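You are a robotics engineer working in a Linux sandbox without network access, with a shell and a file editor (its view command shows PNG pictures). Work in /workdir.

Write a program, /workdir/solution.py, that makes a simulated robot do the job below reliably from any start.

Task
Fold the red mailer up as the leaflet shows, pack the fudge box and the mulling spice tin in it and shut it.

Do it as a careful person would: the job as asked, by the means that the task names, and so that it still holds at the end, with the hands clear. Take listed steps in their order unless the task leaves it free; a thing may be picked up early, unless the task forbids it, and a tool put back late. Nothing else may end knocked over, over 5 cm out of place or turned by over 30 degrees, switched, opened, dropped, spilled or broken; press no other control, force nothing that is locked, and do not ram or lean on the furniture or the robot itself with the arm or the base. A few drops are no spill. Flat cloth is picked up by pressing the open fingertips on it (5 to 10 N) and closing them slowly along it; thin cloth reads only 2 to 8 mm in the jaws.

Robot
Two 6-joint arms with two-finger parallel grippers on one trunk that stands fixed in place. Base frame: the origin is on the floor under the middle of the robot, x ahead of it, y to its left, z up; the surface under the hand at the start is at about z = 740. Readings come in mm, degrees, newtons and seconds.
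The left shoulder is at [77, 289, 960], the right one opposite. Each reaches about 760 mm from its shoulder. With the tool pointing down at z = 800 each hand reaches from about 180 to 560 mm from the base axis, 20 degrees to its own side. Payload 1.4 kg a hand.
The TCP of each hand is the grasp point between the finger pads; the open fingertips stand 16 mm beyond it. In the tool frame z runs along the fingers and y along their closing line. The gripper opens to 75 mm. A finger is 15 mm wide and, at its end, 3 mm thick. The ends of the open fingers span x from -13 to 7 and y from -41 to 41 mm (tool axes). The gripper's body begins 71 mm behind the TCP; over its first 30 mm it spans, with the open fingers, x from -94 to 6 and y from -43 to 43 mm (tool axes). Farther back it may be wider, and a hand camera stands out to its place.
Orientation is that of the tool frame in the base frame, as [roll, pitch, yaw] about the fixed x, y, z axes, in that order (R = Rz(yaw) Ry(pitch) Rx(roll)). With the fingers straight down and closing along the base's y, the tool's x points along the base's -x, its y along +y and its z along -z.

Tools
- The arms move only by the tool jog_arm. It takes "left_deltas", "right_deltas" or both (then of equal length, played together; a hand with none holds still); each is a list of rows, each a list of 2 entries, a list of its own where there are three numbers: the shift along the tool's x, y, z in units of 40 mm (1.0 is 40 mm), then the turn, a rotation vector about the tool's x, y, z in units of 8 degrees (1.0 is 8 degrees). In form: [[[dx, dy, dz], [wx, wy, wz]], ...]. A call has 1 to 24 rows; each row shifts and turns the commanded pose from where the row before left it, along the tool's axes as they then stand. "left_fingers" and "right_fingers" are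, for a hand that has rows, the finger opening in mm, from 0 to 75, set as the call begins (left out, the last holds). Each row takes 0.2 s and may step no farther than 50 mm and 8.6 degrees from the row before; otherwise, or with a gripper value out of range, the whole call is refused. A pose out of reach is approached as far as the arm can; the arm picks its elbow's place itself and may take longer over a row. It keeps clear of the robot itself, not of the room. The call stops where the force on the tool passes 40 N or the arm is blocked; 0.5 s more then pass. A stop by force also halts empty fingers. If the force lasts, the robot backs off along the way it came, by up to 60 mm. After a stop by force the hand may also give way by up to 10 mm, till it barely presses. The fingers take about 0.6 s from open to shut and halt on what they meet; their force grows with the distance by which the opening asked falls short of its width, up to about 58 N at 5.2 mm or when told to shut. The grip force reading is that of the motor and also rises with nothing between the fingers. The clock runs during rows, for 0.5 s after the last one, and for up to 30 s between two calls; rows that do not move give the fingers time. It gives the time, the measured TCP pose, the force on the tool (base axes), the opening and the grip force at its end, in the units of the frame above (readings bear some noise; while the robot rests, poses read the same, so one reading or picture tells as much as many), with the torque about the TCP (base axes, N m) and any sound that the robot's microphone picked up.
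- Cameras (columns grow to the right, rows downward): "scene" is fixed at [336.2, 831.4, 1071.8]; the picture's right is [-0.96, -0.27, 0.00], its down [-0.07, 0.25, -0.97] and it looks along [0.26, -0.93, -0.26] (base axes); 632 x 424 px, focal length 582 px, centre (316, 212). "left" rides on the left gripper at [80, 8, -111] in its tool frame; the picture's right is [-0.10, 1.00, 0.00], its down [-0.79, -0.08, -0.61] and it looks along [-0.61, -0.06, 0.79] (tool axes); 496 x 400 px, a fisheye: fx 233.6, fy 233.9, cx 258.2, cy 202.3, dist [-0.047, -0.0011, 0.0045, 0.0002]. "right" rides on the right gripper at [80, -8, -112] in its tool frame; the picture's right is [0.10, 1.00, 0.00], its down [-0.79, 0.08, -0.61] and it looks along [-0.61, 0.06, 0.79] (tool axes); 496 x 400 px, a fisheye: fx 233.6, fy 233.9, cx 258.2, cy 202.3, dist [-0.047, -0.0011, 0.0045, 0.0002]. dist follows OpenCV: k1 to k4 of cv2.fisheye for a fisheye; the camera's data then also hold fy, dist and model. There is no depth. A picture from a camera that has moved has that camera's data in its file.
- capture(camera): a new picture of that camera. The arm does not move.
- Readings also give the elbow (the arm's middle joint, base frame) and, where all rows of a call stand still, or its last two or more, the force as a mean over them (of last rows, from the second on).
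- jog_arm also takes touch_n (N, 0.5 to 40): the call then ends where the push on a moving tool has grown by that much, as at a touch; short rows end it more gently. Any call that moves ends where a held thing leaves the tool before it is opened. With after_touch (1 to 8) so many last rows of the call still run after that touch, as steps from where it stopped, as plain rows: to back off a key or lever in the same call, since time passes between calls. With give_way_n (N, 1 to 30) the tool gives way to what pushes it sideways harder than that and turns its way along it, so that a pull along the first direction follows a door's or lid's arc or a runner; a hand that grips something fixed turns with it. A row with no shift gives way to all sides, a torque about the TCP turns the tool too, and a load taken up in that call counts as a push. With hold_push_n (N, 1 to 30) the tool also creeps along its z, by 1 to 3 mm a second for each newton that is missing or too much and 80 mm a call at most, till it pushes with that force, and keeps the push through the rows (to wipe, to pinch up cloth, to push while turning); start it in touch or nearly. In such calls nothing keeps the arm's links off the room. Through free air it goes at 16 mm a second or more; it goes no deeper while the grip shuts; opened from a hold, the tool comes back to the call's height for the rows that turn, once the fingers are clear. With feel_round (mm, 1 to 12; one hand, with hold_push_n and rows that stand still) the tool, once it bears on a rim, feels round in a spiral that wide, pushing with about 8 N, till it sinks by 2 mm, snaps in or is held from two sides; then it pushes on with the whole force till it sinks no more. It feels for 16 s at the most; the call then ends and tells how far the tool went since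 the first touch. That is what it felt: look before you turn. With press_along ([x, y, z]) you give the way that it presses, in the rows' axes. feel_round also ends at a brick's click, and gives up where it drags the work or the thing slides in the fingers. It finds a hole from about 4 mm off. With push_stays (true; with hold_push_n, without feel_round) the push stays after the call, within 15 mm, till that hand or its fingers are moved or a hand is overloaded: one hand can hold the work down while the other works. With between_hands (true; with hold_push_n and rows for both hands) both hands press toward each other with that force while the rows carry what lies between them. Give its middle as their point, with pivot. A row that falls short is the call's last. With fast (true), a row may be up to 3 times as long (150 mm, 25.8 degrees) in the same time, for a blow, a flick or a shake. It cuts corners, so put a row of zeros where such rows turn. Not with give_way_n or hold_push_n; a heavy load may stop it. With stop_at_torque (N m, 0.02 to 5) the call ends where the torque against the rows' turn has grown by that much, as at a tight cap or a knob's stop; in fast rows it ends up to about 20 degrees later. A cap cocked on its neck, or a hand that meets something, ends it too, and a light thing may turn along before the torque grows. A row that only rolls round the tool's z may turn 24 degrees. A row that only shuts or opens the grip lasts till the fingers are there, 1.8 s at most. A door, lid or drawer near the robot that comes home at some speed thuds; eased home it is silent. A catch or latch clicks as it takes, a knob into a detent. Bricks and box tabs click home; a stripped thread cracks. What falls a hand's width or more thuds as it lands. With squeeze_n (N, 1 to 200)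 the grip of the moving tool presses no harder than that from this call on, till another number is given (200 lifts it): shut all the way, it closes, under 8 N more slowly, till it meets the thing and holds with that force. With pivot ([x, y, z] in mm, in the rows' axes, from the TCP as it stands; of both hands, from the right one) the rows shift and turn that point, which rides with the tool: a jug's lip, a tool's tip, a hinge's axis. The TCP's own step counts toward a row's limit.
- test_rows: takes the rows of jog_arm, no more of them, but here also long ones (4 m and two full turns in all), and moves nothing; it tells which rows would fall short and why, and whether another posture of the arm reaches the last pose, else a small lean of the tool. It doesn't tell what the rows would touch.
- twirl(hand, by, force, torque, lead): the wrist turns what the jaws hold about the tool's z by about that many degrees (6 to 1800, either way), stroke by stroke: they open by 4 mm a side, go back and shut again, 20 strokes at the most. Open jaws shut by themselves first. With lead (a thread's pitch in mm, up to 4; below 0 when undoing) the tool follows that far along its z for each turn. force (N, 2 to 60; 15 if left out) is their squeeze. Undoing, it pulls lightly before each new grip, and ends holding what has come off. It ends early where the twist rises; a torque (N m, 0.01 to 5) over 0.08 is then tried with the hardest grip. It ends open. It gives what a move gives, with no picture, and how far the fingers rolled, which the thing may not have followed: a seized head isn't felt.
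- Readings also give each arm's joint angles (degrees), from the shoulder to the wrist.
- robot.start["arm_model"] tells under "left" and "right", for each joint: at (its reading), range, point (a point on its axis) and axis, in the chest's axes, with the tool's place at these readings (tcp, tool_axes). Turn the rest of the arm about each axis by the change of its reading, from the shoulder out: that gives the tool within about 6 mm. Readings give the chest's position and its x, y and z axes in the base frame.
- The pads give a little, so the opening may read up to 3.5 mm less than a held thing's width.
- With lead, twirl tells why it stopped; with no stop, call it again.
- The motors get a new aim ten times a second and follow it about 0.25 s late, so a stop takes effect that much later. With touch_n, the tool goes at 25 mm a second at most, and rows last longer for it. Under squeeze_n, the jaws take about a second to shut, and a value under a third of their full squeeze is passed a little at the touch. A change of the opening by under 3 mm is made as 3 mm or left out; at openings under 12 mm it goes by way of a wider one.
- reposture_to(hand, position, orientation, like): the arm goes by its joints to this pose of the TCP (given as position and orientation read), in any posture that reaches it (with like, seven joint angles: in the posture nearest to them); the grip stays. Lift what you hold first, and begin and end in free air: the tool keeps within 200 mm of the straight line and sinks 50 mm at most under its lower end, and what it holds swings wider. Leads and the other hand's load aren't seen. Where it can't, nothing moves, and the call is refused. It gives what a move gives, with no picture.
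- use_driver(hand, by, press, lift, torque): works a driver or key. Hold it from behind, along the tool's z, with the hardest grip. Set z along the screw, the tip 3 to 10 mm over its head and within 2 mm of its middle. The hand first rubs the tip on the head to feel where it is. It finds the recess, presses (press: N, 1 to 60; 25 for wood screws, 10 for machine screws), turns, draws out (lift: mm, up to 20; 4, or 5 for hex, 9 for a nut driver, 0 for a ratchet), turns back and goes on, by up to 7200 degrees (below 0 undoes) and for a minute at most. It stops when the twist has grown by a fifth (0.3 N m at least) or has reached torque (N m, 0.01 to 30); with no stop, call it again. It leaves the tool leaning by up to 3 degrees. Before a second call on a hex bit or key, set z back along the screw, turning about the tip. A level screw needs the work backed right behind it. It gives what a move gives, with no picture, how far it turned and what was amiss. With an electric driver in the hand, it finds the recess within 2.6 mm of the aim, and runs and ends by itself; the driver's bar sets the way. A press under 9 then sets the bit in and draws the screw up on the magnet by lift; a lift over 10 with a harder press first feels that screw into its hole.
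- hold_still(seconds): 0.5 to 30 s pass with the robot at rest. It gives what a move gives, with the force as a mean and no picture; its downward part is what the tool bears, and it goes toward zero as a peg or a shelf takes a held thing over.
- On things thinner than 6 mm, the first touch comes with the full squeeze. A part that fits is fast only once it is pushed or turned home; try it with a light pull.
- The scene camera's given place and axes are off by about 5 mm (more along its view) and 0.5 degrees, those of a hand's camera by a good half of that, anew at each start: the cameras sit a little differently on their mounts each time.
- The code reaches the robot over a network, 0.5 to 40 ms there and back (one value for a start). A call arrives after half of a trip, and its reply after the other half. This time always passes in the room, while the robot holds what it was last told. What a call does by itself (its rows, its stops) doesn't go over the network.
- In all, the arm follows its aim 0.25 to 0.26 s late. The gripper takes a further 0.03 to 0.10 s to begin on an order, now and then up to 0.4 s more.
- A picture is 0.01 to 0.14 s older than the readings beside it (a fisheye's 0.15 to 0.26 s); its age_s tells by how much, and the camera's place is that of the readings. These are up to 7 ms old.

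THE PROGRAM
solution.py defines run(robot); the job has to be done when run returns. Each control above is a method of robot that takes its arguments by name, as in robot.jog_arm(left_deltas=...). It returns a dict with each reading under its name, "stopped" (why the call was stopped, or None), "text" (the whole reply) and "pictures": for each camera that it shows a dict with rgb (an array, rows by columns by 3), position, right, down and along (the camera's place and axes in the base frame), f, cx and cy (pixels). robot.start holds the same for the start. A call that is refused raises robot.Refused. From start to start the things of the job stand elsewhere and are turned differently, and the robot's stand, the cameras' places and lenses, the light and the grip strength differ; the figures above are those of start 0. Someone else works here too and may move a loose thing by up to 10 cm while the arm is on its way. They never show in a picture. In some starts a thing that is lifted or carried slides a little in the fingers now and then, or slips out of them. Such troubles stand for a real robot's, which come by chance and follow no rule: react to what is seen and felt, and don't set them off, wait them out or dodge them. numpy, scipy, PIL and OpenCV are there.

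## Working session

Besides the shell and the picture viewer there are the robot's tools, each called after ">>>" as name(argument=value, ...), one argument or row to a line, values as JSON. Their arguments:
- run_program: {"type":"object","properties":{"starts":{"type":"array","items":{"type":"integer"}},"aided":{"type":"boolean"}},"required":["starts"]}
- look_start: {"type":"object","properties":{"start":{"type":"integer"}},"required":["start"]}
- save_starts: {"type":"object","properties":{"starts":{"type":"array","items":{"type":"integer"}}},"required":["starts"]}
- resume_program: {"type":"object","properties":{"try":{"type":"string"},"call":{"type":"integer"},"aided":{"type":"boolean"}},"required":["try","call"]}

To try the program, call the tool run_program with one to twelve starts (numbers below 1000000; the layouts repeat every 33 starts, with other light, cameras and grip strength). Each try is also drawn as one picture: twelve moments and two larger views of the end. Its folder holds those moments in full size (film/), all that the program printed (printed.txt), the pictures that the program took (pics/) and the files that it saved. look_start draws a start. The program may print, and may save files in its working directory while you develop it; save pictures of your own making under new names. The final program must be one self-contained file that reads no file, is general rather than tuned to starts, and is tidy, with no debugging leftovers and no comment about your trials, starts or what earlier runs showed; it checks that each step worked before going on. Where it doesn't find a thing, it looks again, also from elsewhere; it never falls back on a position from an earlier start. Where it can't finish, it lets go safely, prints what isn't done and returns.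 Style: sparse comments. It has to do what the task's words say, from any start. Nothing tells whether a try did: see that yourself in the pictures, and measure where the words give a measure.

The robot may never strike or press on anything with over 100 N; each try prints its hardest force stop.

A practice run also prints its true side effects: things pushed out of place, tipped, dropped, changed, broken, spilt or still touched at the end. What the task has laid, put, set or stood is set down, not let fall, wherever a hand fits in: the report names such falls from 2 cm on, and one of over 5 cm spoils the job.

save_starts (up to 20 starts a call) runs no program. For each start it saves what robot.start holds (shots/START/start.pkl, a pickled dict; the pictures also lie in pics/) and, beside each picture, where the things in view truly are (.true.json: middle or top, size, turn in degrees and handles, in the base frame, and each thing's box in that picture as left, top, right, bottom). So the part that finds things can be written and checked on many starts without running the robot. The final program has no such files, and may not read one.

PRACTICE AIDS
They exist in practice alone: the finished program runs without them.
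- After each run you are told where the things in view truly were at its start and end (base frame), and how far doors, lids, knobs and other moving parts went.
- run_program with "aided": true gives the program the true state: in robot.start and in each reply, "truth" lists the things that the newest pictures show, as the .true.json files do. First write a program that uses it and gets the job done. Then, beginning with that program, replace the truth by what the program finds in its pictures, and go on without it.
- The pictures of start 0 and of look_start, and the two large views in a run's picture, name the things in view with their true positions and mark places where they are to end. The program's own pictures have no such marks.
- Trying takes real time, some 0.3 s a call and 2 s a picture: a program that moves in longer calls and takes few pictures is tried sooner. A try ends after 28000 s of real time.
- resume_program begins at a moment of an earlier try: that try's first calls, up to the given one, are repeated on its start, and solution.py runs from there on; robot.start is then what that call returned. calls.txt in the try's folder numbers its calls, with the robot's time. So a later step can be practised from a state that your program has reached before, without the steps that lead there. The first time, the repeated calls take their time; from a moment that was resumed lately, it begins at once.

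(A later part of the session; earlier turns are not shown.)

```bash
cd /workdir && cat src/e_motion.py src/f_items.py
```

```text
# ---------------------------------------------------------------- getting about

UP = np.array([0, 0, 1.])
REST = {h: pose([290, 370 * SIDE[h], 930], DOWN) for h in HANDS}
FAR_LIMIT = 605  # the leaflet's stand leans back from beyond here


def raised(P, dz):
    return pose([0, 0, dz]) @ P


def backed(P, by):
    return P @ pose([0, 0, -by])


def tilted(camera, x=0, y=0):
    """The camera's side toward an azimuth, the fingers tilted by so many degrees toward x and y."""
    return facing(camera, np.degrees(np.arctan2(y, x)), np.hypot(x, y))


def mirrored(s, p, way, point=TIP):
    """A pose given for the mailer's right side, on the side s."""
    camera, x, y = way
    return put([s * p[0], p[1], p[2]], tilted(camera if s > 0 else 180 - camera, s * x, y), point)


def bearing(h, p):
    d = np.asarray(p)[:2] - [60, 300 * SIDE[h]]
    return np.degrees(np.arctan2(d[1], d[0])), norm(d)


def joint_way(h, poses, fine):
    """Poses between these, turning joint by joint while the fingertips go straight."""
    way, qs = [], [inverse(h, P)[0] for P in poses]
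    for a, b, P, Q in zip(qs, qs[1:], poses, poses[1:]):
        n = int(max(norm(gap(P, Q)[:3]), 5 * np.abs(b - a).max()) / fine) + 1
        for t in np.arange(1, n) / n:
            J = forward(h, a + (b - a) * t)
            J[:3, 3] += apply(P, TIP) * (1 - t) + apply(Q, TIP) * t - apply(J, TIP)
            way.append(J)
        way.append(Q)
    return way


class Mover:
    """Moves the hands about the mailer and looks at it."""

    def __init__(self, robot):
        self.hands = Hands(robot)
        self.eye = Tracker(self.hands)
        self.lying = {}

    B = property(lambda self: self.eye.B)
    angles = property(lambda self: self.eye.angles)

    def panel(self, name, **angles):
        return frames({**self.angles, **{k.replace('_', ' '): v for k, v in angles.items()}})[name]

    def obstacles(self):
        unsure = {name: self.eye.doubt(name) for name in CREASES if self.eye.doubt(name) > 3.5}
        points = [apply(self.B, card_dots({name: angle + k * unsure.get(name, 0) for name, angle in self.angles.items()}))
                  for k in ((0, -1, 1) if unsure else (0,))]
        for item in self.lying.values():
            a, b, c = item['size']
            points.append(apply(item['pose'], list(product(np.linspace(-a, a, 12) / 2, np.linspace(-b, b, 5) / 2, [c]))))
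        return np.vstack(points)

    def room(self, h, P, opening, points):
        """Least room, in mm or thirds of a degree, that the arm has in this pose."""
        mate = self.hands.arm[OTHER[h]]
        q, margin = inverse(h, P)
        balls = arm_balls(h, q, opening)
        few, near = points[::6], points[norm(points - apply(P, [0, 0, -90]), axis=1) < 190]
        limit = max([FAR_LIMIT] + [item['pose'][0, 3] + 90 for item in self.lying.values()])
        return min(3 * margin, stand_gap(h, balls) + 8, ball_gap(balls, arm_balls(mate.h, mate.q, mate.width)) + 4,
                   ((balls[:, :3] - [limit, 0, TABLE]) @ unit([-1, 0, .55]) - balls[:, 3]).min() + 10,
                   min(apply(P, corners)[:, 2].min() for corners, _ in hand_hulls(opening)) - TABLE,
                   np.min(hull_gaps(P, opening, near), initial=60), ball_gap(balls[6:16], np.c_[few, np.zeros(len(few))]))

    def travel(self, h, goal, opening=None, want=18):
        """Takes the hand through free air to a pose in the base frame."""
        arm, points = self.hands.arm[h], self.obstacles()
        start, wide = arm.goal, max(arm.width, opening or 0)
        ends = [(apply(P, TIP), self.room(h, P, wide, points) - 1) for P in (start, goal)]

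        def lack(route, worst):
            most, skip = 0, 0
            for P in joint_way(h, [start, *route, goal], 12):
                if (skip := skip - 1) < 0:
                    need = min([want] + [room + .15 * norm(apply(P, TIP) - p) for p, room in ends])
                    spare = self.room(h, P, wide, points) - need
                    most, skip = max(most, -spare), spare // 16
                    if most >= worst:
                        break
            return most

        lift = lambda P, z: raised(P, max(0, TABLE + z - P[2, 3]))
        outs = lambda P: [[], [backed(P, 70)], [lift(P, 110)], [lift(P, 180)], [lift(backed(P, 70), 150)],
                          [backed(P, 70), lift(backed(P, 120), 220)], [lift(backed(P, 70), 290)]]
        routes = [a + middle + b[::-1] for middle in ([], [REST[h]], [raised(REST[h], 80)])
                  for a, b in product(outs(start), outs(goal))]
        length = lambda route: sum(norm(gap(P, Q) * [1, 1, 1, 2, 2, 2]) for P, Q in zip([start, *route], [*route, goal]))
        least, best = np.inf, None
        for route in sorted(routes, key=length):
            if (lacking := lack(route, least)) < least:
                least, best = lacking, route
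            if least < 1.5:
                break
        if least > 1.5 or ends[1][1] < 6: say('travel', h, 'lack', round(least), 'ends', round(ends[0][1]), round(ends[1][1])) #dev
        if least > want - 2:
            raise Trouble('the %s hand finds no clear way' % h)
        if not self.hands.move(**{h: joint_way(h, [start, *best, goal], 38)}, step=45, spin=8.3, squeeze_n=200,
                               fingers={} if opening is None else {h: opening}):
            raise Trouble('the %s hand was stopped on its way' % h)

    def reach(self, h, P, opening=None):
        self.travel(h, self.B @ P, opening)

    def rest(self, *hands):
        for h in hands:
            self.travel(h, REST[h])

    def go(self, h, poses, force=None, point=TIP, opening=None, **options):
        """Moves one hand; poses and forces are in the mailer's frame."""
        poses = [self.B @ P for P in (poses if isinstance(poses, list) else [poses])]
        if force is not None:
            options['force'] = {h: (np.asarray(force, float) @ self.B[:3, :3].T, point)}
        if opening is not None:
            options['fingers'] = {h: opening}
        return self.hands.move(**{h: poses}, **options)

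    def at(self, h):
        return inv(self.B) @ self.hands.arm[h].now()

    def aim(self, h):
        return inv(self.B) @ self.hands.arm[h].goal

    def approach(self, h, P, opening):
        """Goes to a pose near the work, or to the one that a function gives, and takes its bearings from there."""
        wanted = P if callable(P) else lambda: P
        for _ in range(3):
            self.reach(h, wanted(), opening)
            if not self.eye.look(h):
                self.inspect(h)
            elif norm(gap(self.aim(h), wanted())[:3]) < 12:
                return
        self.reach(h, wanted(), opening)

    def viewpoints(self, h, names):
        F, points, arm = frames(self.angles), self.obstacles(), self.hands.arm[h]
        target = apply(self.B, np.mean([apply(F[name], DOTS[name]).mean(0) for name in ('base', *names, *names)], 0))
        azimuth, views = bearing(h, target)[0], [(self.eye.promise(h, arm.goal, names) - .3, arm.goal)]
        for tilt, aside, camera, far in product((15, 35, 55), (-55, -15, 25, 65), (-70, 0, 70), (110, 190)):
            P = put(target, facing(azimuth + 180 + camera, azimuth - SIDE[h] * aside, tilt), (20, 0, far))
            if apply(P, [0, 0, -150])[0] < 520 and self.room(h, P, arm.width, points) > 24:
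                views.append((self.eye.promise(h, P, names) + norm(gap(arm.goal, P) * [1, 1, 1, 2, 2, 2]) / 600, P))
        return [P for _, P in sorted(views, key=lambda view: view[0])]

    def inspect(self, h, search=None, within=2.5):
        """Looks, from one place after another, till the mailer is found and the creases' angles are known."""
        search, tried = dict(search or {}), []
        for _ in range(4):
            for P in self.viewpoints(h, search):
                if all(norm(gap(P, Q) * [1, 1, 1, 2, 2, 2]) > 90 for Q in tried):
                    tried.append(P)
                    with suppress(Trouble):
                        if P is not self.hands.arm[h].goal:
                            self.travel(h, P)
                        break
            if self.eye.look(h, search):
                search = {name: span for name, span in search.items() if self.eye.doubt(name) > within}
                if not search:
                    return
        raise Trouble('the %s cannot be made out' % ' and '.join(search or ['mailer']))


# ---------------------------------------------------------------- the loose things

WORK_BLANK = planar(385, -155, 5)
DRAG_SPOTS = [(s * x, y) for s in (-1, 1) for x, y in ((114, -86), (114, 86), (106, 185), (190, 0))]
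MIDDLE = np.array([0, 45, 3.])
OUTLOOKS = [(340, 250, 30), (300, 420, 5), (460, 400, 30), (300, 150, 5), (440, 180, 35)]  # x, y, tilt
SURE = 3.2


def stroke(h, points, camera, edge):
    """Poses that take the fingertip through these points, as far as the table and the arm's room go."""
    poses, balls = [], []
    for p in points:
        azimuth, far = bearing(h, p)
        P = put(p, facing(azimuth + 180 + camera, azimuth, np.clip((far - 420) / 3.5, 0, 40)))
        q, margin = inverse(h, P)
        b = arm_balls(h, q, 0)
        if margin < 8 or stand_gap(h, b) < 15 or p[0] < edge + 15:
            break
        poses.append(P)
        balls.append(b)
    return poses, balls


def level_way(h, G, start, spot, yaws):
    """Poses that carry a thing just over the table to a spot, turned to whichever yaw suits the arm best."""
    ways = []
    for yaw, round_about in product(yaws, (0, 360)):
        by = wrap(yaw - yaw_of(start))
        by -= np.sign(by) * round_about
        way = [raised(planar(*(start[:2, 3] + (spot - start[:2, 3]) * t), yaw_of(start) + by * t * t) @ G, 12)
               for t in np.linspace(0, 1, 12)]
        ways.append((min(min(inverse(h, P)[1] for P in way[2:]), 25) - abs(by) / 100, way))
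    return max(ways, key=lambda way: way[0])[1]


def opening_for(item):
    return item['size'][1] + (13 if item['floor'] > TABLE else 27)


class Clearer(Mover):
    """Finds the things on the table and lays them out for the work."""

    def __init__(self, robot):
        super().__init__(robot)
        self.edges, self.hand_for = [], {}

    def glance(self, h):
        found = self.eye.look(h)
        view = self.eye.view
        if found and (edge := near_edge(view)) is not None:
            self.edges.append(edge)
            self.eye.table_edge = np.percentile(self.edges, 75)
        for name in ITEMS:
            self.spot(view, name)

    def spot(self, view, name):
        """Keeps the best sighting of a thing on the table; tells whether that is a sure one."""
        def plausible(p):
            x, y, _ = apply(inv(self.B), p)
            return self.eye.table_edge - 40 < p[0] < 715 and (abs(x) > 100 or abs(y) > 65 or self.angles['back wall'] < 45)

        item, doubt = find_item(view, name, plausible), self.lying.get(name, {'doubt': 9})['doubt']
        if item and item['doubt'] < doubt + .2:
            self.lying[name], doubt = item, item['doubt']
        return doubt < SURE

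    def look_out(self, h, x, y, tilt):
        P = put([x, SIDE[h] * y, TABLE + 170], facing(180, 0, tilt))
        if self.room(h, P, 75, self.obstacles()) > 20:
            self.travel(h, P, 75)

    def survey(self):
        """Finds everything, and learns from the blank where the hands truly are."""
        for h in HANDS:
            self.glance(h)
        self.rest(*HANDS)
        for h in HANDS:
            target = np.clip(apply(self.B, MIDDLE), [330, -150, 0], [450, 150, 999])
            azimuth = bearing(h, target)[0]
            for camera, aside, tilt, far in ((70, 0, 15, 120), (0, 60, 40, 130), (-70, -30, 30, 110)):
                P = put(target, facing(azimuth + 180 + SIDE[h] * camera, azimuth - SIDE[h] * aside, tilt), (20, 0, far))
                if self.room(h, P, 75, self.obstacles()) > 30:
                    self.travel(h, P, 75)
                    self.glance(h)
            self.look_out(h, *OUTLOOKS[0])
            self.glance(h)
        if self.eye.P[62, 62] > 3 ** 2:
            raise Trouble('the mailer is not found')
        for name, item in list(self.lying.items()):
            if item['doubt'] > SURE:
                self.search(name, 'left' if item['pose'][1, 3] > 0 else 'right')
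        self.hand_for = dict(zip(sorted(ITEMS, key=lambda name: -self.place_of(name)[1, 3]), HANDS))

    def search(self, name, first):
        """Looks for a thing from one place after another."""
        for h, (x, y, tilt) in product((first, OTHER[first]), OUTLOOKS):
            with suppress(Trouble):
                self.look_out(h, x, y, tilt)
                if self.spot(View(self.hands, h), name):
                    break
        self.rest(*HANDS)

    def place_of(self, name):
        if name not in self.lying:
            self.search(name, self.hand_for.get(name, 'left'))
        if name not in self.lying:
            raise Trouble('the %s is not found' % name)
        return self.lying[name]['pose']

    def grasp_for(self, h, item, suits):
        """The squarest suitable grasp across the thing for which the arm has room, in the thing's frame."""
        points, best = self.obstacles(), (-99, None)
        own = (np.abs(apply(inv(item['pose']), points)) < np.multiply(item['size'], [.5, .5, 1]) + 1).all(1)
        points = np.r_[points[~own & (points[:, 2] > item['floor'] + item['size'][2] + 3)], np.zeros((1, 3))]
        heights, least = ((5, 30, 60), -4) if item['floor'] > TABLE else ((25, 60), 15)
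        for camera, along, across in product((0, 180), (0, 12, -12, 24, -24, 36, -36), (0, 7, -7)):
            G = put([0, 0, max(4 + abs(along) / 12 + abs(across) / 3, item['size'][2] - 22)], tilted(camera, along, across))
            room = min(self.room(h, raised(item['pose'] @ G, z), opening_for(item), points) for z in heights)
            merit = min(room, 24) - abs(along) / 4 - abs(across) / 2
            if room > least and inverse(h, item['pose'] @ G)[1] > 5 and merit > best[0] and suits(item, G):
                best = merit, G
        return best[1]

    def find_near(self, view, name, place):
        return find_item(view, name, lambda p: norm((p - place)[:2]) < 170)

    def close_look(self, h, name, P):
        """Tells whether the thing still lies where it was thought to."""
        self.travel(h, P, 75)
        was = self.lying[name]['pose']
        item = self.find_near(View(self.hands, h), name, was[:3, 3])
        report_item(self, name, item) #dev
        if not item:
            del self.lying[name]
            return False
        self.lying[name] = item
        item['pose'] = item['pose'] @ pose(R=rot('z', 180 * (abs(wrap(yaw_of(item['pose']) - yaw_of(was))) > 90)))
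        return norm(gap(was, item['pose'])[:2]) < 20 and norm(gap(was, item['pose'])[3:]) < 15

    def rake(self, h, name):
        """Draws a thing that lies too far for a grasp nearer with the fingertips."""
        p = self.place_of(name)[:3, 3]
        azimuth, far = bearing(h, p)
        out = rot('z', azimuth)[:, 0]
        if not self.close_look(h, name, put(p + 70 * UP - max(40, far - 580) * out, facing(azimuth + 180, azimuth, 44))):
            return
        item = self.lying[name]
        depth = (np.array(item['size'][:2]) / 2 / (np.abs(out @ item['pose'][:3, :2]) + 1e-6)).min()
        P = max((put(item['pose'][:3, 3] + out * (depth + 22) + 9 * UP, facing(azimuth + camera, azimuth, tilt))
                 for camera, tilt in ((180, 42), (125, 48), (-125, 48), (100, 52), (-100, 52))),
                key=lambda P: min(inverse(h, raised(P, 25))[1], 4))
        self.travel(h, raised(pose(-out * 50) @ P, 45), 0)
        self.hands.move(**{h: [raised(P, 25), P, pose(-out * 125) @ P]}, step=14)
        self.hands.move(**{h: raised(pose(-out * 115) @ P, 55)})
        item['pose'] = pose(-out * 110) @ item['pose']

    def holds(self, h, width):
        return abs(self.hands.arm[h].width - width + 1) < 4.5

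    def carry(self, h, way, item):
        """Tells whether the thing got to the end of the way; if it is held up, it is taken back and set down."""
        hands, start, arrived = self.hands, self.hands.arm[h].goal, False
        hands.carrying = True
        with suppress(Trouble):
            arrived = hands.move(**{h: way})
        hands.carrying = False
        held = self.holds(h, item['size'][1])
        if held and not arrived:
            passed = np.argmin([norm(gap(P, hands.arm[h].now())) for P in way])
            hands.move(**{h: way[:passed][::-1] + [raised(start, 12), start]})
        return arrived and held

    def pick(self, h, name, suits=lambda item, G: True):
        """Takes hold of a thing; gives the grasp in its frame and the thing."""
        for height in (60, 60, 100, 45, 80, 60, 120, 45, 80):
            place, in_tray = self.place_of(name), self.lying[name]['floor'] > TABLE
            G = self.grasp_for(h, self.lying[name], suits)
            if G is None and in_tray:
                break
            if G is None:
                self.rake(h, name)
            elif self.close_look(h, name, raised(place @ G, height + 25 * in_tray)):
                item = self.lying[name]
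                P = item['pose'] @ G
                self.hands.move(**{h: [raised(P, 28 + 45 * in_tray), P]}, fingers={h: opening_for(item)}, step=16)
                self.hands.settle(h, within=2)
                self.hands.grip(h, 0, wait=9, squeeze_n=ITEMS[name]['squeeze'])
                show(self, 'picked', [h]) #dev
                if self.holds(h, item['size'][1]):
                    return G, self.lying.pop(name)
                self.hands.grip(h, opening_for(item), squeeze_n=200)
                self.hands.move(**{h: raised(P, 60 + 25 * in_tray)})
        raise Trouble('the %s cannot be picked up' % name)

    def set_aside(self, name):
        """Lays a thing at the side of the table, clear of the folding."""
        h, card = self.hand_for[name], apply(self.B, card_dots({}))[:, :2]
        spot = next((np.array([400, SIDE[h] * y]) for y in (480, 510, 540) if norm(card - [400, SIDE[h] * y], axis=1).min() > 80),
                    np.array([400, SIDE[h] * 560]))
        for _ in range(4):
            G, item = self.pick(h, name)
            way = level_way(h, G, item['pose'], spot, (0, 180))
            if min(inverse(h, P)[1] for P in way[2:]) < 5:
                way = level_way(h, G, item['pose'], spot, range(0, 360, 30))
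            if self.carry(h, way, item):
                self.hands.move(**{h: raised(way[-1], -13)}, step=7)
            self.hands.grip(h, 75, squeeze_n=200)
            place = self.hands.arm[h].now() @ inv(G)
            self.lying[name] = dict(item, pose=planar(*place[:2, 3], yaw_of(place)))
            P = raised(self.hands.arm[h].goal, 60)
            self.hands.move(**{h: P})
            self.close_look(h, name, P)
            if norm(self.place_of(name)[:2, 3] - spot) < 35:
                return self.rest(h)
        raise Trouble('the %s cannot be set aside' % name)

    def set_both_aside(self):
        for name in ITEMS:
            if abs(self.place_of(name)[1, 3]) < 445:
                self.set_aside(name)

    def drag(self, goal, press=8):
        """Drags the flat blank toward a pose under two fingertips."""
        hands, B = self.hands, self.B
        by, middle = wrap(yaw_of(goal) - yaw_of(B)), apply(B, MIDDLE)
        shift = apply(goal, MIDDLE) - middle
        count = int(max(norm(shift) / 25, abs(by) / 8)) + 1
        course = [pose(middle + shift * t, rot('z', by * t)) @ pose(-middle) @ B for t in np.arange(count + 1)[:9] / count]
        ways = {h: [] for h in HANDS}
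        for h, spot in product(HANDS, DRAG_SPOTS):
            points = [apply(M, (*spot, 3)) for M in course]
            poses, balls = max((stroke(h, points, a, self.eye.table_edge) for a in (0, -50, 50, -100, 100)),
                               key=lambda option: len(option[0]))
            ways[h].append((np.array(spot), poses, balls))
        plans = []
        for (a, left, left_balls), (b, right, right_balls) in product(ways['left'], ways['right']):
            n = 0
            while n < min(len(left), len(right)) and norm(a - b) > 200 and ball_gap(left_balls[n], right_balls[n]) > 30:
                n += 1
            plans.append((n - norm((a + b) / 2 - MIDDLE[:2]) / 60 + norm(a - b) / 1000 - 99 * (n < 2), dict(left=left[:n], right=right[:n]), a, b))
        merit, way, a, b = max(plans, key=lambda plan: plan[0])
        say('drag', a, b, len(way['left']), 'of', count + 1) #dev
        if merit < -50:
            raise Trouble('the blank cannot be moved')
        for h in HANDS:
            with suppress(Trouble):
                self.travel(h, raised(way[h][0], 45), 0)
        if any(norm(gap(hands.arm[h].goal, raised(way[h][0], 45))) > 1 for h in HANDS):
            self.rest(*HANDS)
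            for h in HANDS:
                self.travel(h, raised(way[h][0], 45), 0)
        if not self.eye.look('right') or norm(gap(B, self.B)[:2]) > 15:
            return
        hands.move(**{h: [raised(w[0], 8), raised(w[0], -1)] for h, w in way.items()}, step=12, wait=0)
        hands.move(force={h: (-press * UP, TIP) for h in way})
        pushes = {h: (press * (.55 * np.array([unit(apply(Q, TIP) - apply(P, TIP)) for P, Q in zip(w, w[1:])]) - UP), TIP)
                  for h, w in way.items()}
        hands.move(**{h: w[1:] for h, w in way.items()}, force=pushes, step=22)
        self.eye.moved(14, 6, course[len(way['left']) - 1])
        hands.move(**{h: [raised(hands.arm[h].now(), z) for z in (3, 40, 100)] for h in way})
        if not self.eye.look('right') | self.eye.look('left'):
            self.eye.moved(80, 180)
            self.rest(*HANDS)
            if not self.eye.look('right') | self.eye.look('left'):
                self.inspect('right')

    def lay_out_blank(self):
        """Draws the blank clear of whatever stands behind it, turns it there and slides it to the working place."""
        for _ in range(16):
            off, middle = gap(self.B, WORK_BLANK), apply(self.B, MIDDLE)
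            if norm(off[:2]) < 14 and abs(off[5]) < 6:
                return self.rest('left')
            if abs(off[5]) < 25:
                self.drag(WORK_BLANK)
            else:
                yaw = yaw_of(self.B) if middle[0] > 400 else yaw_of(WORK_BLANK)
                self.drag(planar(365, -90, yaw) @ pose(-MIDDLE * [1, 1, 0]))
        raise Trouble('the blank does not get to the working place')
```

```bash
cd /workdir && cat src/g_tray.py
```

```text
# ---------------------------------------------------------------- folding the tray

WORK_TRAY = planar(404, 0, -90)
EAR_WAYS = {  # height of the push, then the ear's angle with the hand's way of leaning
    'front': (35, [(-12, -88, -25, 16), (40, -88, -25, 15), (85, -88, -29, 18), (125, -94, -38, 16), (157, -96, -35, 2)]),
    'back': (18, [(-14, -86, -63, 3), (40, -114, -47, 4), (85, -135, -31, 18), (125, -145, -15, 25), (157, -135, 5, 38)])}
ROLL_UP = [  # the three creases, place of the fingertip on the inner wall, opening, the hand's lean, force
    (15, 3, 3, 205, -14, 0, -62, 9, .7), (30, 8, 8, 205, -14, 0, -65, 10, 1), (48, 17, 16, 205, -14, 0, -60, 13, 1.3),
    (65, 28, 26, 205, -12, 0, -50, 21, 1.6), (78, 37, 34, 203, -6, 25, -40, 29, 2), (88, 45, 42, 201, 2, 52, -32, 36, 2.5)]
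LOCKING = [  # opening, squeeze, push of the palm
    (36, 200, 4), (22, 200, 3), (9.3, 200, 3), (0, 13, 3), (0, 13, 22), (0, 18, 4), (0, 18, 28), (13, 200, 24),
    (0, 26, 3), (0, 26, 32), (13, 200, 26)]
PALM = (6, 0, -63)


def crease_moment(length, angle, rest=0):
    """N mm with which a crease of this length resists."""
    return length / 30 * np.clip(angle - rest, 0, 12 + .4 * max(angle - 12, 0))


def on_panel(name, angle, point):
    """A point of the flat blank when this panel stands at the angle, and the way into its outer face."""
    M = frames({name: angle})[name]
    return apply(M, point), M[:3, 2]


def along_keys(keys, value):
    keys = np.array(keys, float)
    return [np.interp(value, keys[:, 0], column) for column in keys.T[1:]]


def wall_grasp(x, camera, leaning, angle):
    M = frames({'front wall': angle})['front wall'] @ inv(frames({'front wall': 90})['front wall'])
    return M @ put([x, -56.5, 37.5], tilted(camera, leaning, 0))


def side_creases(side):
    return [side + part for part in (' outer wall', ' wall top', ' inner wall')]


class Folder(Clearer):
    """Folds the blank into an open tray."""

    def __init__(self, robot):
        super().__init__(robot)
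        self.holding, self.locked = {}, set()

    def measure(self, h, spans, within=2.5):
        """spans: for each crease that has changed, the least, the likeliest and the largest angle."""
        for name, (low, likely, high) in spans.items():
            self.eye.expect({name: likely}, (high - low) / 5)
        self.inspect(h, {name: (span[0], span[2]) for name, span in spans.items()}, within)

    def pinch_up(self, spot, outward, sideways, press, squeeze):
        """Stands one fingertip on the spot, pinches the flap's edge with the other and rolls it up."""
        h, out = 'right', np.array([0, outward, 0.])
        arm, R = self.hands.arm[h], turn(out * sideways) @ facing(180)
        standing = lambda width: (0, -np.sign(R[:, 1] @ out) * width / 2, 16)
        rolled = lambda p, a, width=75: put(p, turn(np.cross(out, UP) * a) @ R, standing(width))
        p = np.array([*spot, 3 + abs(sideways) / 10])
        tipped = self.angles['back wall'] > 2.5  # the lid's weight then tips the blank, which misleads the eye
        (self.reach if tipped else self.approach)(h, rolled(p + 50 * UP, -2.8), 75)
        self.go(h, rolled(p + 10 * UP, -2.8))
        self.hands.settle(h)
        self.go(h, rolled(p - 2 * UP, -2.8), step=5, wait=0)
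        self.go(h, rolled(p, -2.8), force=-press * UP, point=standing(75))
        self.hands.grip(h, 0, wait=8, squeeze_n=squeeze)
        tip = standing(arm.width)
        show(self, 'pinched', [h], tip) #dev
        p[:2] = apply(self.at(h), tip)[:2]
        self.go(h, [rolled(p, a, arm.width) for a in np.linspace(3, 50, 7)], force=-press * UP, point=tip, spin=8, wait=0)
        show(self, 'rolled', [h], tip) #dev
        self.go(h, [raised(self.at(h), z) for z in (8, 20, 65)], opening=75, wait=0)
        self.eye.moved(3, 1.5)

    def lift_front_wall(self):
        for tries in range(6):
            if self.angles['front wall'] > 26 - 2 * tries:
                return
            self.pinch_up((-30, -49), -1, 6, 18, 14)
            self.measure('right', {'front wall': (-4, 22, 52)})
        raise Trouble('the front wall does not come up')

    def hold_base(self):
        P = put([0, -36, 3.5], tilted(180, 4, 44))
        self.reach('right', raised(P, 65), 0)
        self.go('right', [raised(P, 8), raised(P, -1)], step=10, wait=0)
        self.go('right', P, force=-21 * UP)
        self.eye.loosen(5, 'front wall')

    def leave_base(self):
        P = self.aim('right')
        self.go('right', [raised(P, 4), raised(backed(P, 40), 15), raised(backed(P, 130), 15)])

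    def lift_back_wall(self):
        """Ends with the right hand holding the base down."""
        for squeeze, x in product((12, 14, 10), (107, 104)):
            self.pinch_up((x, 46), 1, -12, 20, squeeze)
            self.eye.expect({'back wall': 16}, 3)
            self.hold_base()
            self.measure('left', {'back wall': (-2, 16, 40)}, 1.5)
            if self.angles['back wall'] > 11.5:
                return
            self.rest('left')
            self.leave_base()
        raise Trouble('the back wall does not come up')

    def overfold_back_wall(self):
        """Card springs back, so the wall is laid far over; gives the angle that it reached."""
        rest = self.angles['back wall']

        def at(angle, radius, tilt):
            p, inward = on_panel('back wall', angle, (0, 56.5 + radius, -3))
            return put(p, tilted(180, 8, -tilt)), inward * crease_moment(180, angle, rest) / radius

        keys = [(34, 185, 80), (43, 130, 80), (54, 70, 72), (72, 52, 62), (90, 55, 55), (110, 57, 47), (127, 58, 40)]
        keys = [key for key in keys if key[0] > rest]
        start = pose([0, 40, 0]) @ at(*keys[0])[0]
        if rest < 30:
            start = put([0, 315, max(30, 200 * np.sin(np.radians(rest)) - 22)], tilted(180, 8, -77))
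        self.approach('left', start, 0)
        if rest < 30:
            self.go('left', pose([0, -70, 0]) @ start)
        poses, forces = zip(*(at(*key) for key in keys))
        self.go('left', list(poses), force=forces, step=18)
        show(self, 'b127') #dev
        for angle, newtons in ((139, 8), (146, 14), (151, 19), (154, 22), (157, 25), (159, 28), (160, 31)):
            P, push = at(angle, 57, 183 - angle)
            pressed = self.go('left', P, force=newtons * unit(push), step=8, wait=2)
            _, y, z = apply(self.at('left'), TIP)
            peak = 182.5 - np.degrees(np.arctan2(z - 1.5, 56.5 - y))
            show(self, 'b%d=%d' % (angle, peak)) #dev
            if peak > 155 and newtons >= 25 or not pressed:
                break
        self.go('left', [at(angle, 52, tilt)[0] for angle, tilt in ((140, 38), (115, 45), (90, 55), (70, 62))], step=15)
        self.go('left', pose([0, 60, 20]) @ self.aim('left'))
        self.leave_base()
        self.eye.moved(4, 2)
        self.eye.expect({'lid': -9}, 5)
        self.measure('right', {'back wall': (50, 86, 102), 'left back ear': (-52, -28, 8), 'right back ear': (-52, -28, 8)}, 4)
        return peak

    def backstop(self, height):
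        """The left hand's shut fingers stand behind the back wall."""
        P = put(on_panel('back wall', self.angles['back wall'], (10, 56.5 + height, -4))[0], tilted(180, 3, -50))
        self.approach('left', pose([0, 30, 15]) @ P, 0)
        self.go('left', P, step=10)
        return P

    def overfold_front_wall(self, newtons):
        rest, R = self.angles['front wall'], tilted(180, 0, 10)
        edge = on_panel('front wall', rest, (0, -120, 0))[0]
        self.approach('right', put([25, edge[1] - 26, 75], R), 0)
        stop = self.backstop(7)
        self.go('right', put([25, edge[1] - 16, np.clip(edge[2] - 12, 9, 40)], R))
        for angle, y, z in ((45, -98, 24), (60, -82, 32), (90, -61, 45), (120, -36, 44), (135, -25, 38)):
            if angle > rest + 8:
                push = on_panel('front wall', max(angle, 90), (0, 0, 0))[1] * crease_moment(180, angle, rest) / 48
                self.hands.move(left=self.B @ stop, right=self.B @ put([25, y, z], R), step=12, wait=0,
                                force={'right': (self.B[:3, :3] @ push, TIP), 'left': (-self.B[:3, 1] * push[1], TIP)})
                show(self, 'f%d' % angle) #dev
        for angle, share in ((142, .5), (148, 1)):
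            p, inward = on_panel('front wall', angle, (25, -108.5, -2))
            self.go('right', put(p, R), force=newtons * share * unit(inward - .6 * UP), step=8, wait=2)
            show(self, 'f%d' % angle) #dev
        self.go('right', [put([25, y, z], R) for y, z in ((-30, 42), (-62, 52), (-90, 60), (-100, 95))], step=15)
        self.go('left', pose([0, 50, 25]) @ stop)
        self.eye.moved(5, 3)
        self.eye.loosen(5, 'back wall')
        self.measure('right', {'front wall': (30, 80, 102), 'left front ear': (-30, -4, 8), 'right front ear': (-30, -4, 8)}, 4)

    def fold_back_wall(self):
        for tries in range(3):
            if self.angles['back wall'] < 11.5:
                self.lift_back_wall()
            else:
                self.hold_base()
            peak = self.overfold_back_wall()
            if self.angles['back wall'] > 84 - 2 * tries - 3 * (peak > 156):
                return
        raise Trouble('the back wall does not stay up')

    def fold_front_wall(self):
        for newtons in (17, 24, 30):
            if self.angles['front wall'] >= 70:
                return
            self.overfold_front_wall(newtons)
        if self.angles['front wall'] < 62:
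            raise Trouble('the front wall does not stay up')

    def take(self, h, grasp, way_out, opening, width):
        """Grips the mailer where the function grasp says, coming against way_out (tool axes)."""
        for _ in range(3):
            self.approach(h, lambda: grasp() @ pose(way_out), opening)
            self.go(h, grasp(), step=15)
            self.hands.settle(h, within=1.5)
            self.hands.grip(h, 0, wait=7, squeeze_n=30)
            show(self, 'took', [h]) #dev
            held = -2.5 < self.hands.arm[h].width - width < 2
            self.holding[h], self.eye.rocking = way_out, .4
            self.eye.moved(1.5, 1)
            if held:
                return
            self.let_go(h)
            self.eye.moved(6, 3)
        raise Trouble('the %s hand gets no hold of the mailer' % h)

    def let_go(self, h):
        if h in self.holding:
            self.go(h, self.aim(h), wait=0)
            self.hands.grip(h, 34, squeeze_n=200)
            self.go(h, self.aim(h) @ pose(self.holding.pop(h)))
            self.eye.rocking = .4 if self.holding else .1
            self.eye.moved(1.5, 1)

    def hold_front(self, h, grasp, angle, goal=None):
        """Grips the front wall, stands it at the angle and slides the mailer to the goal."""
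        if h not in self.holding:
            self.take(h, lambda: wall_grasp(*grasp, self.angles['front wall']), 55 * wall_grasp(*grasp, 90)[2, :3], 36, 3)
        B, P = self.B, wall_grasp(*grasp, angle)
        if goal is not None:
            shift, by = (goal - B)[:2, 3], wrap(yaw_of(goal) - yaw_of(B))
            self.hands.move(**{h: [planar(*(B[:2, 3] + shift * t), yaw_of(B) + by * t) @ P for t in np.linspace(0, 1, 9)]},
                            step=25, spin=6)
            self.eye.moved(5, 3, goal)
            self.eye.loosen(4, 'back wall')
        self.go(h, P, force=-6 * UP)
        self.eye.expect({'front wall': angle}, 2.5)
        show(self, 'held', [h]) #dev

    def turn_lid_away(self):
        if abs(wrap(yaw_of(self.B) + 90)) > 55:
            self.rest('left')
            self.hold_front('right', (20, 180, 0), 80, planar(415, -20, -50))
            self.free_front('right')
        self.rest('right')
        self.hold_front('left', (-40, 180, 35), 86, WORK_TRAY)

    def free_front(self, h):
        self.let_go(h)
        self.eye.loosen(7, 'front wall')

    def overfold_ear(self, side, which, peak):
        s, name, (height, ways) = OUT[side], '%s %s ear' % (side, which), EAR_WAYS[which]
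        rest, y = self.angles[name], (56.5 + height) * (1 if which == 'back' else -1)

        def at(angle):
            M = frames({**self.angles, name: angle})[name]
            R = mirrored(s, UP, along_keys(ways, angle))[:3, :3]
            return put(apply(M, (s * 130, y, -4)), R), M[:3, 2] * crease_moment(55, angle, rest) / 40

        def start():
            behind = 51 * np.sin(np.radians(max(0, -self.angles[name]))) * np.sign(y)
            return pose([0, behind, 0]) @ at(max(0, self.angles[name]) - 14)[0]

        self.approach(side, lambda: backed(start(), 55), 0)
        poses, forces = zip(*map(at, [*(a for a in (15, 40, 65, 85, 105, 125) if a > rest), peak]))
        self.go(side, [start(), *poses], force=[np.zeros(3), *forces], step=12)
        show(self, 'ear', [side]) #dev
        way = self.B[:3, :3] @ unit(forces[-1])
        if self.hands.arm[side].miss() @ way > 2:
            self.hands.insist(side, way, most=6)
            show(self, 'insist', [side]) #dev
        self.go(side, [raised(at(angle)[0], z) for angle, z in ((peak - 12, 0), (118, 12), (108, 80))], step=15)
        self.eye.moved(2, 1.5)
        self.eye.loosen(6, which + ' wall')
        self.measure(side, {name: (min(rest, 0) - 12, 84, 120)}, 4)

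    def fold_ears(self, side):
        for which in ('back', 'front'):
            name, peak = '%s %s ear' % (side, which), 153
            for tries in range(4):
                if self.angles[name] > 77 - 3 * tries:
                    break
                peak = min(peak + 1.4 * (85 - self.angles[name]) * (tries > 0 and self.angles[name] > 55), 172)
                self.overfold_ear(side, which, peak)
            else:
                if self.angles[name] < 65:
                    raise Trouble('the %s does not stay folded' % name)

    def right_back_wall(self, side):
        """Eases the back wall upright, so that its ear fits under the side's top."""
        at = lambda x, angle, off: mirrored(OUT[side], on_panel('back wall', angle, (x, 82.5, -off))[0], (-86, -63, 3))
        self.approach(side, lambda: at(150, self.angles['back wall'] - 14, 14), 0)
        self.go(side, at(80, self.angles['back wall'] - 14, 14))
        self.go(side, at(80, 94, 5), force=[0, -4, 0], step=8)
        show(self, 'upright', [side]) #dev
        self.go(side, [at(80, 70, 14), at(160, 70, 14)])
        self.eye.expect({'back wall': 83}, 4)
        self.eye.moved(4, 2)

    def get_under_side(self, side):
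        """The holding hand tips the tray so that the other's fingertips can slide under the flap."""
        s, holder = OUT[side], OTHER[side]
        under = lambda x, z: mirrored(s, (x, -14, z), (-90, -60, 9))
        self.approach(side, under(258, 28), 0)
        G, edge = self.aim(holder), pose([-s * 93.3, 0, 0])
        tipped = lambda a: edge @ pose(R=rot('y', -s * a)) @ inv(edge) @ G
        self.go(holder, [tipped(a) for a in (3, 5, 7)], force=-4 * UP, step=8, spin=3)
        show(self, 'tipped') #dev
        self.go(side, [under(235, 12), under(203, 12)], step=20)
        self.go(holder, [tipped(a) for a in (5, 3, 0)], force=-4 * UP, step=8, spin=3, wait=0)
        self.go(holder, G, force=-9 * UP)
        self.eye.moved(2, 1)
        self.eye.expect(dict(zip(side_creases(side), (6, 1, 1))), 2.5)
        self.eye.look(side)

    def curl_side(self, side):
        """Curls the side over the ears and ends with the fingers astride it."""
        s, names = OUT[side], side_creases(side)
        for *angles, x, y, opening, tilt_x, tilt_y, newtons in ROLL_UP:
            M, tip = frames(dict(zip(names, angles)))[names[2]], (0, s * (opening / 2 + 1.5 * (opening > 0)), 16)
            P = put(apply(M, (s * x, y, -2)), mirrored(s, UP, (-90, tilt_x, tilt_y))[:3, :3], tip)
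            self.go(side, P, force=newtons * M[:3, 2], point=tip, opening=opening, step=12, wait=2 * (opening > 0))
            show(self, 's%d' % angles[0], [side], tip) #dev
        for y, z, opening, tilt in ((10, 38, 50, -22), (14, 28, 46, -12), (17, 19, 40, -4)):
            tip = (0, -s * opening / 2, 16)
            self.go(side, mirrored(s, (95, y, z), (-90, tilt, 42), tip), force=-2 * UP, point=tip, opening=opening, step=6)
            show(self, 'z%d' % z, [side], tip) #dev

    def lock_side(self, side):
        """The jaws bring the tabs over their slots and the palm presses them in; tells whether they clicked."""
        s, clicks = OUT[side], self.hands.clicks
        for opening, squeeze, newtons in LOCKING * 3:
            P = mirrored(s, (95, 18, 11), (-90, 0, 42), (0, -s * max(opening, 9.5) / 2, 16))
            self.go(side, P, force=-newtons * UP, point=PALM, opening=opening, squeeze_n=squeeze, step=6, wait=4)
            show(self, 'w%.1f/%d ' % (opening, squeeze) + tab_text(self, side), [side]) #dev
            if self.hands.clicks > clicks:
                break
        P = mirrored(s, (90, 18, 11), (-90, 0, 42))
        self.go(side, P, force=-22 * UP, point=PALM, opening=18, squeeze_n=200, wait=4)
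        show(self, 'open', [side]) #dev
        self.go(side, [P, backed(P, 80)], opening=24)
        self.eye.moved(2, 1.5)
        return self.hands.clicks > clicks

    def fold_side(self, side):
        names = side_creases(side)
        if side not in self.locked:
            if not self.locked:
                self.right_back_wall(side)
            self.get_under_side(side)
            self.curl_side(side)
            checkpoint(self, side + '_curled') #dev
            if not self.lock_side(side):
                raise Trouble('the %s side does not lock' % side)
            self.eye.expect({**dict.fromkeys(names, 90), side + ' front ear': 90, side + ' back ear': 90}, 1.5)
            self.eye.expect({'front wall': 90, 'back wall': 90}, 1)
            self.inspect(side)
            self.locked.add(side)

    def hold_side(self, h):
        P = mirrored(OUT[h], (90, 0, 30), (-90, 0, 35))
        if h not in self.holding:
            self.take(h, lambda: P, -60 * UP, 34, 9)
        self.go(h, P, force=-6 * UP)

    def fold_right_ears(self):
        self.turn_lid_away()
        self.fold_ears('right')

    def hand_over_front(self):
        if 'right' not in self.holding:
            self.free_front('left')
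            self.rest('left')
        self.hold_front('right', (40, 0, -35), 86)

    def fold_left_ears(self):
        self.hand_over_front()
        self.fold_ears('left')

    def fold_left_side(self):
        self.hand_over_front()
        self.hold_front('right', (40, 0, -35), 90)
        self.fold_side('left')

    def fold_right_side(self):
        self.let_go('right')
        self.rest('right')
        self.hold_side('left')
        self.fold_side('right')
        self.let_go('left')
```

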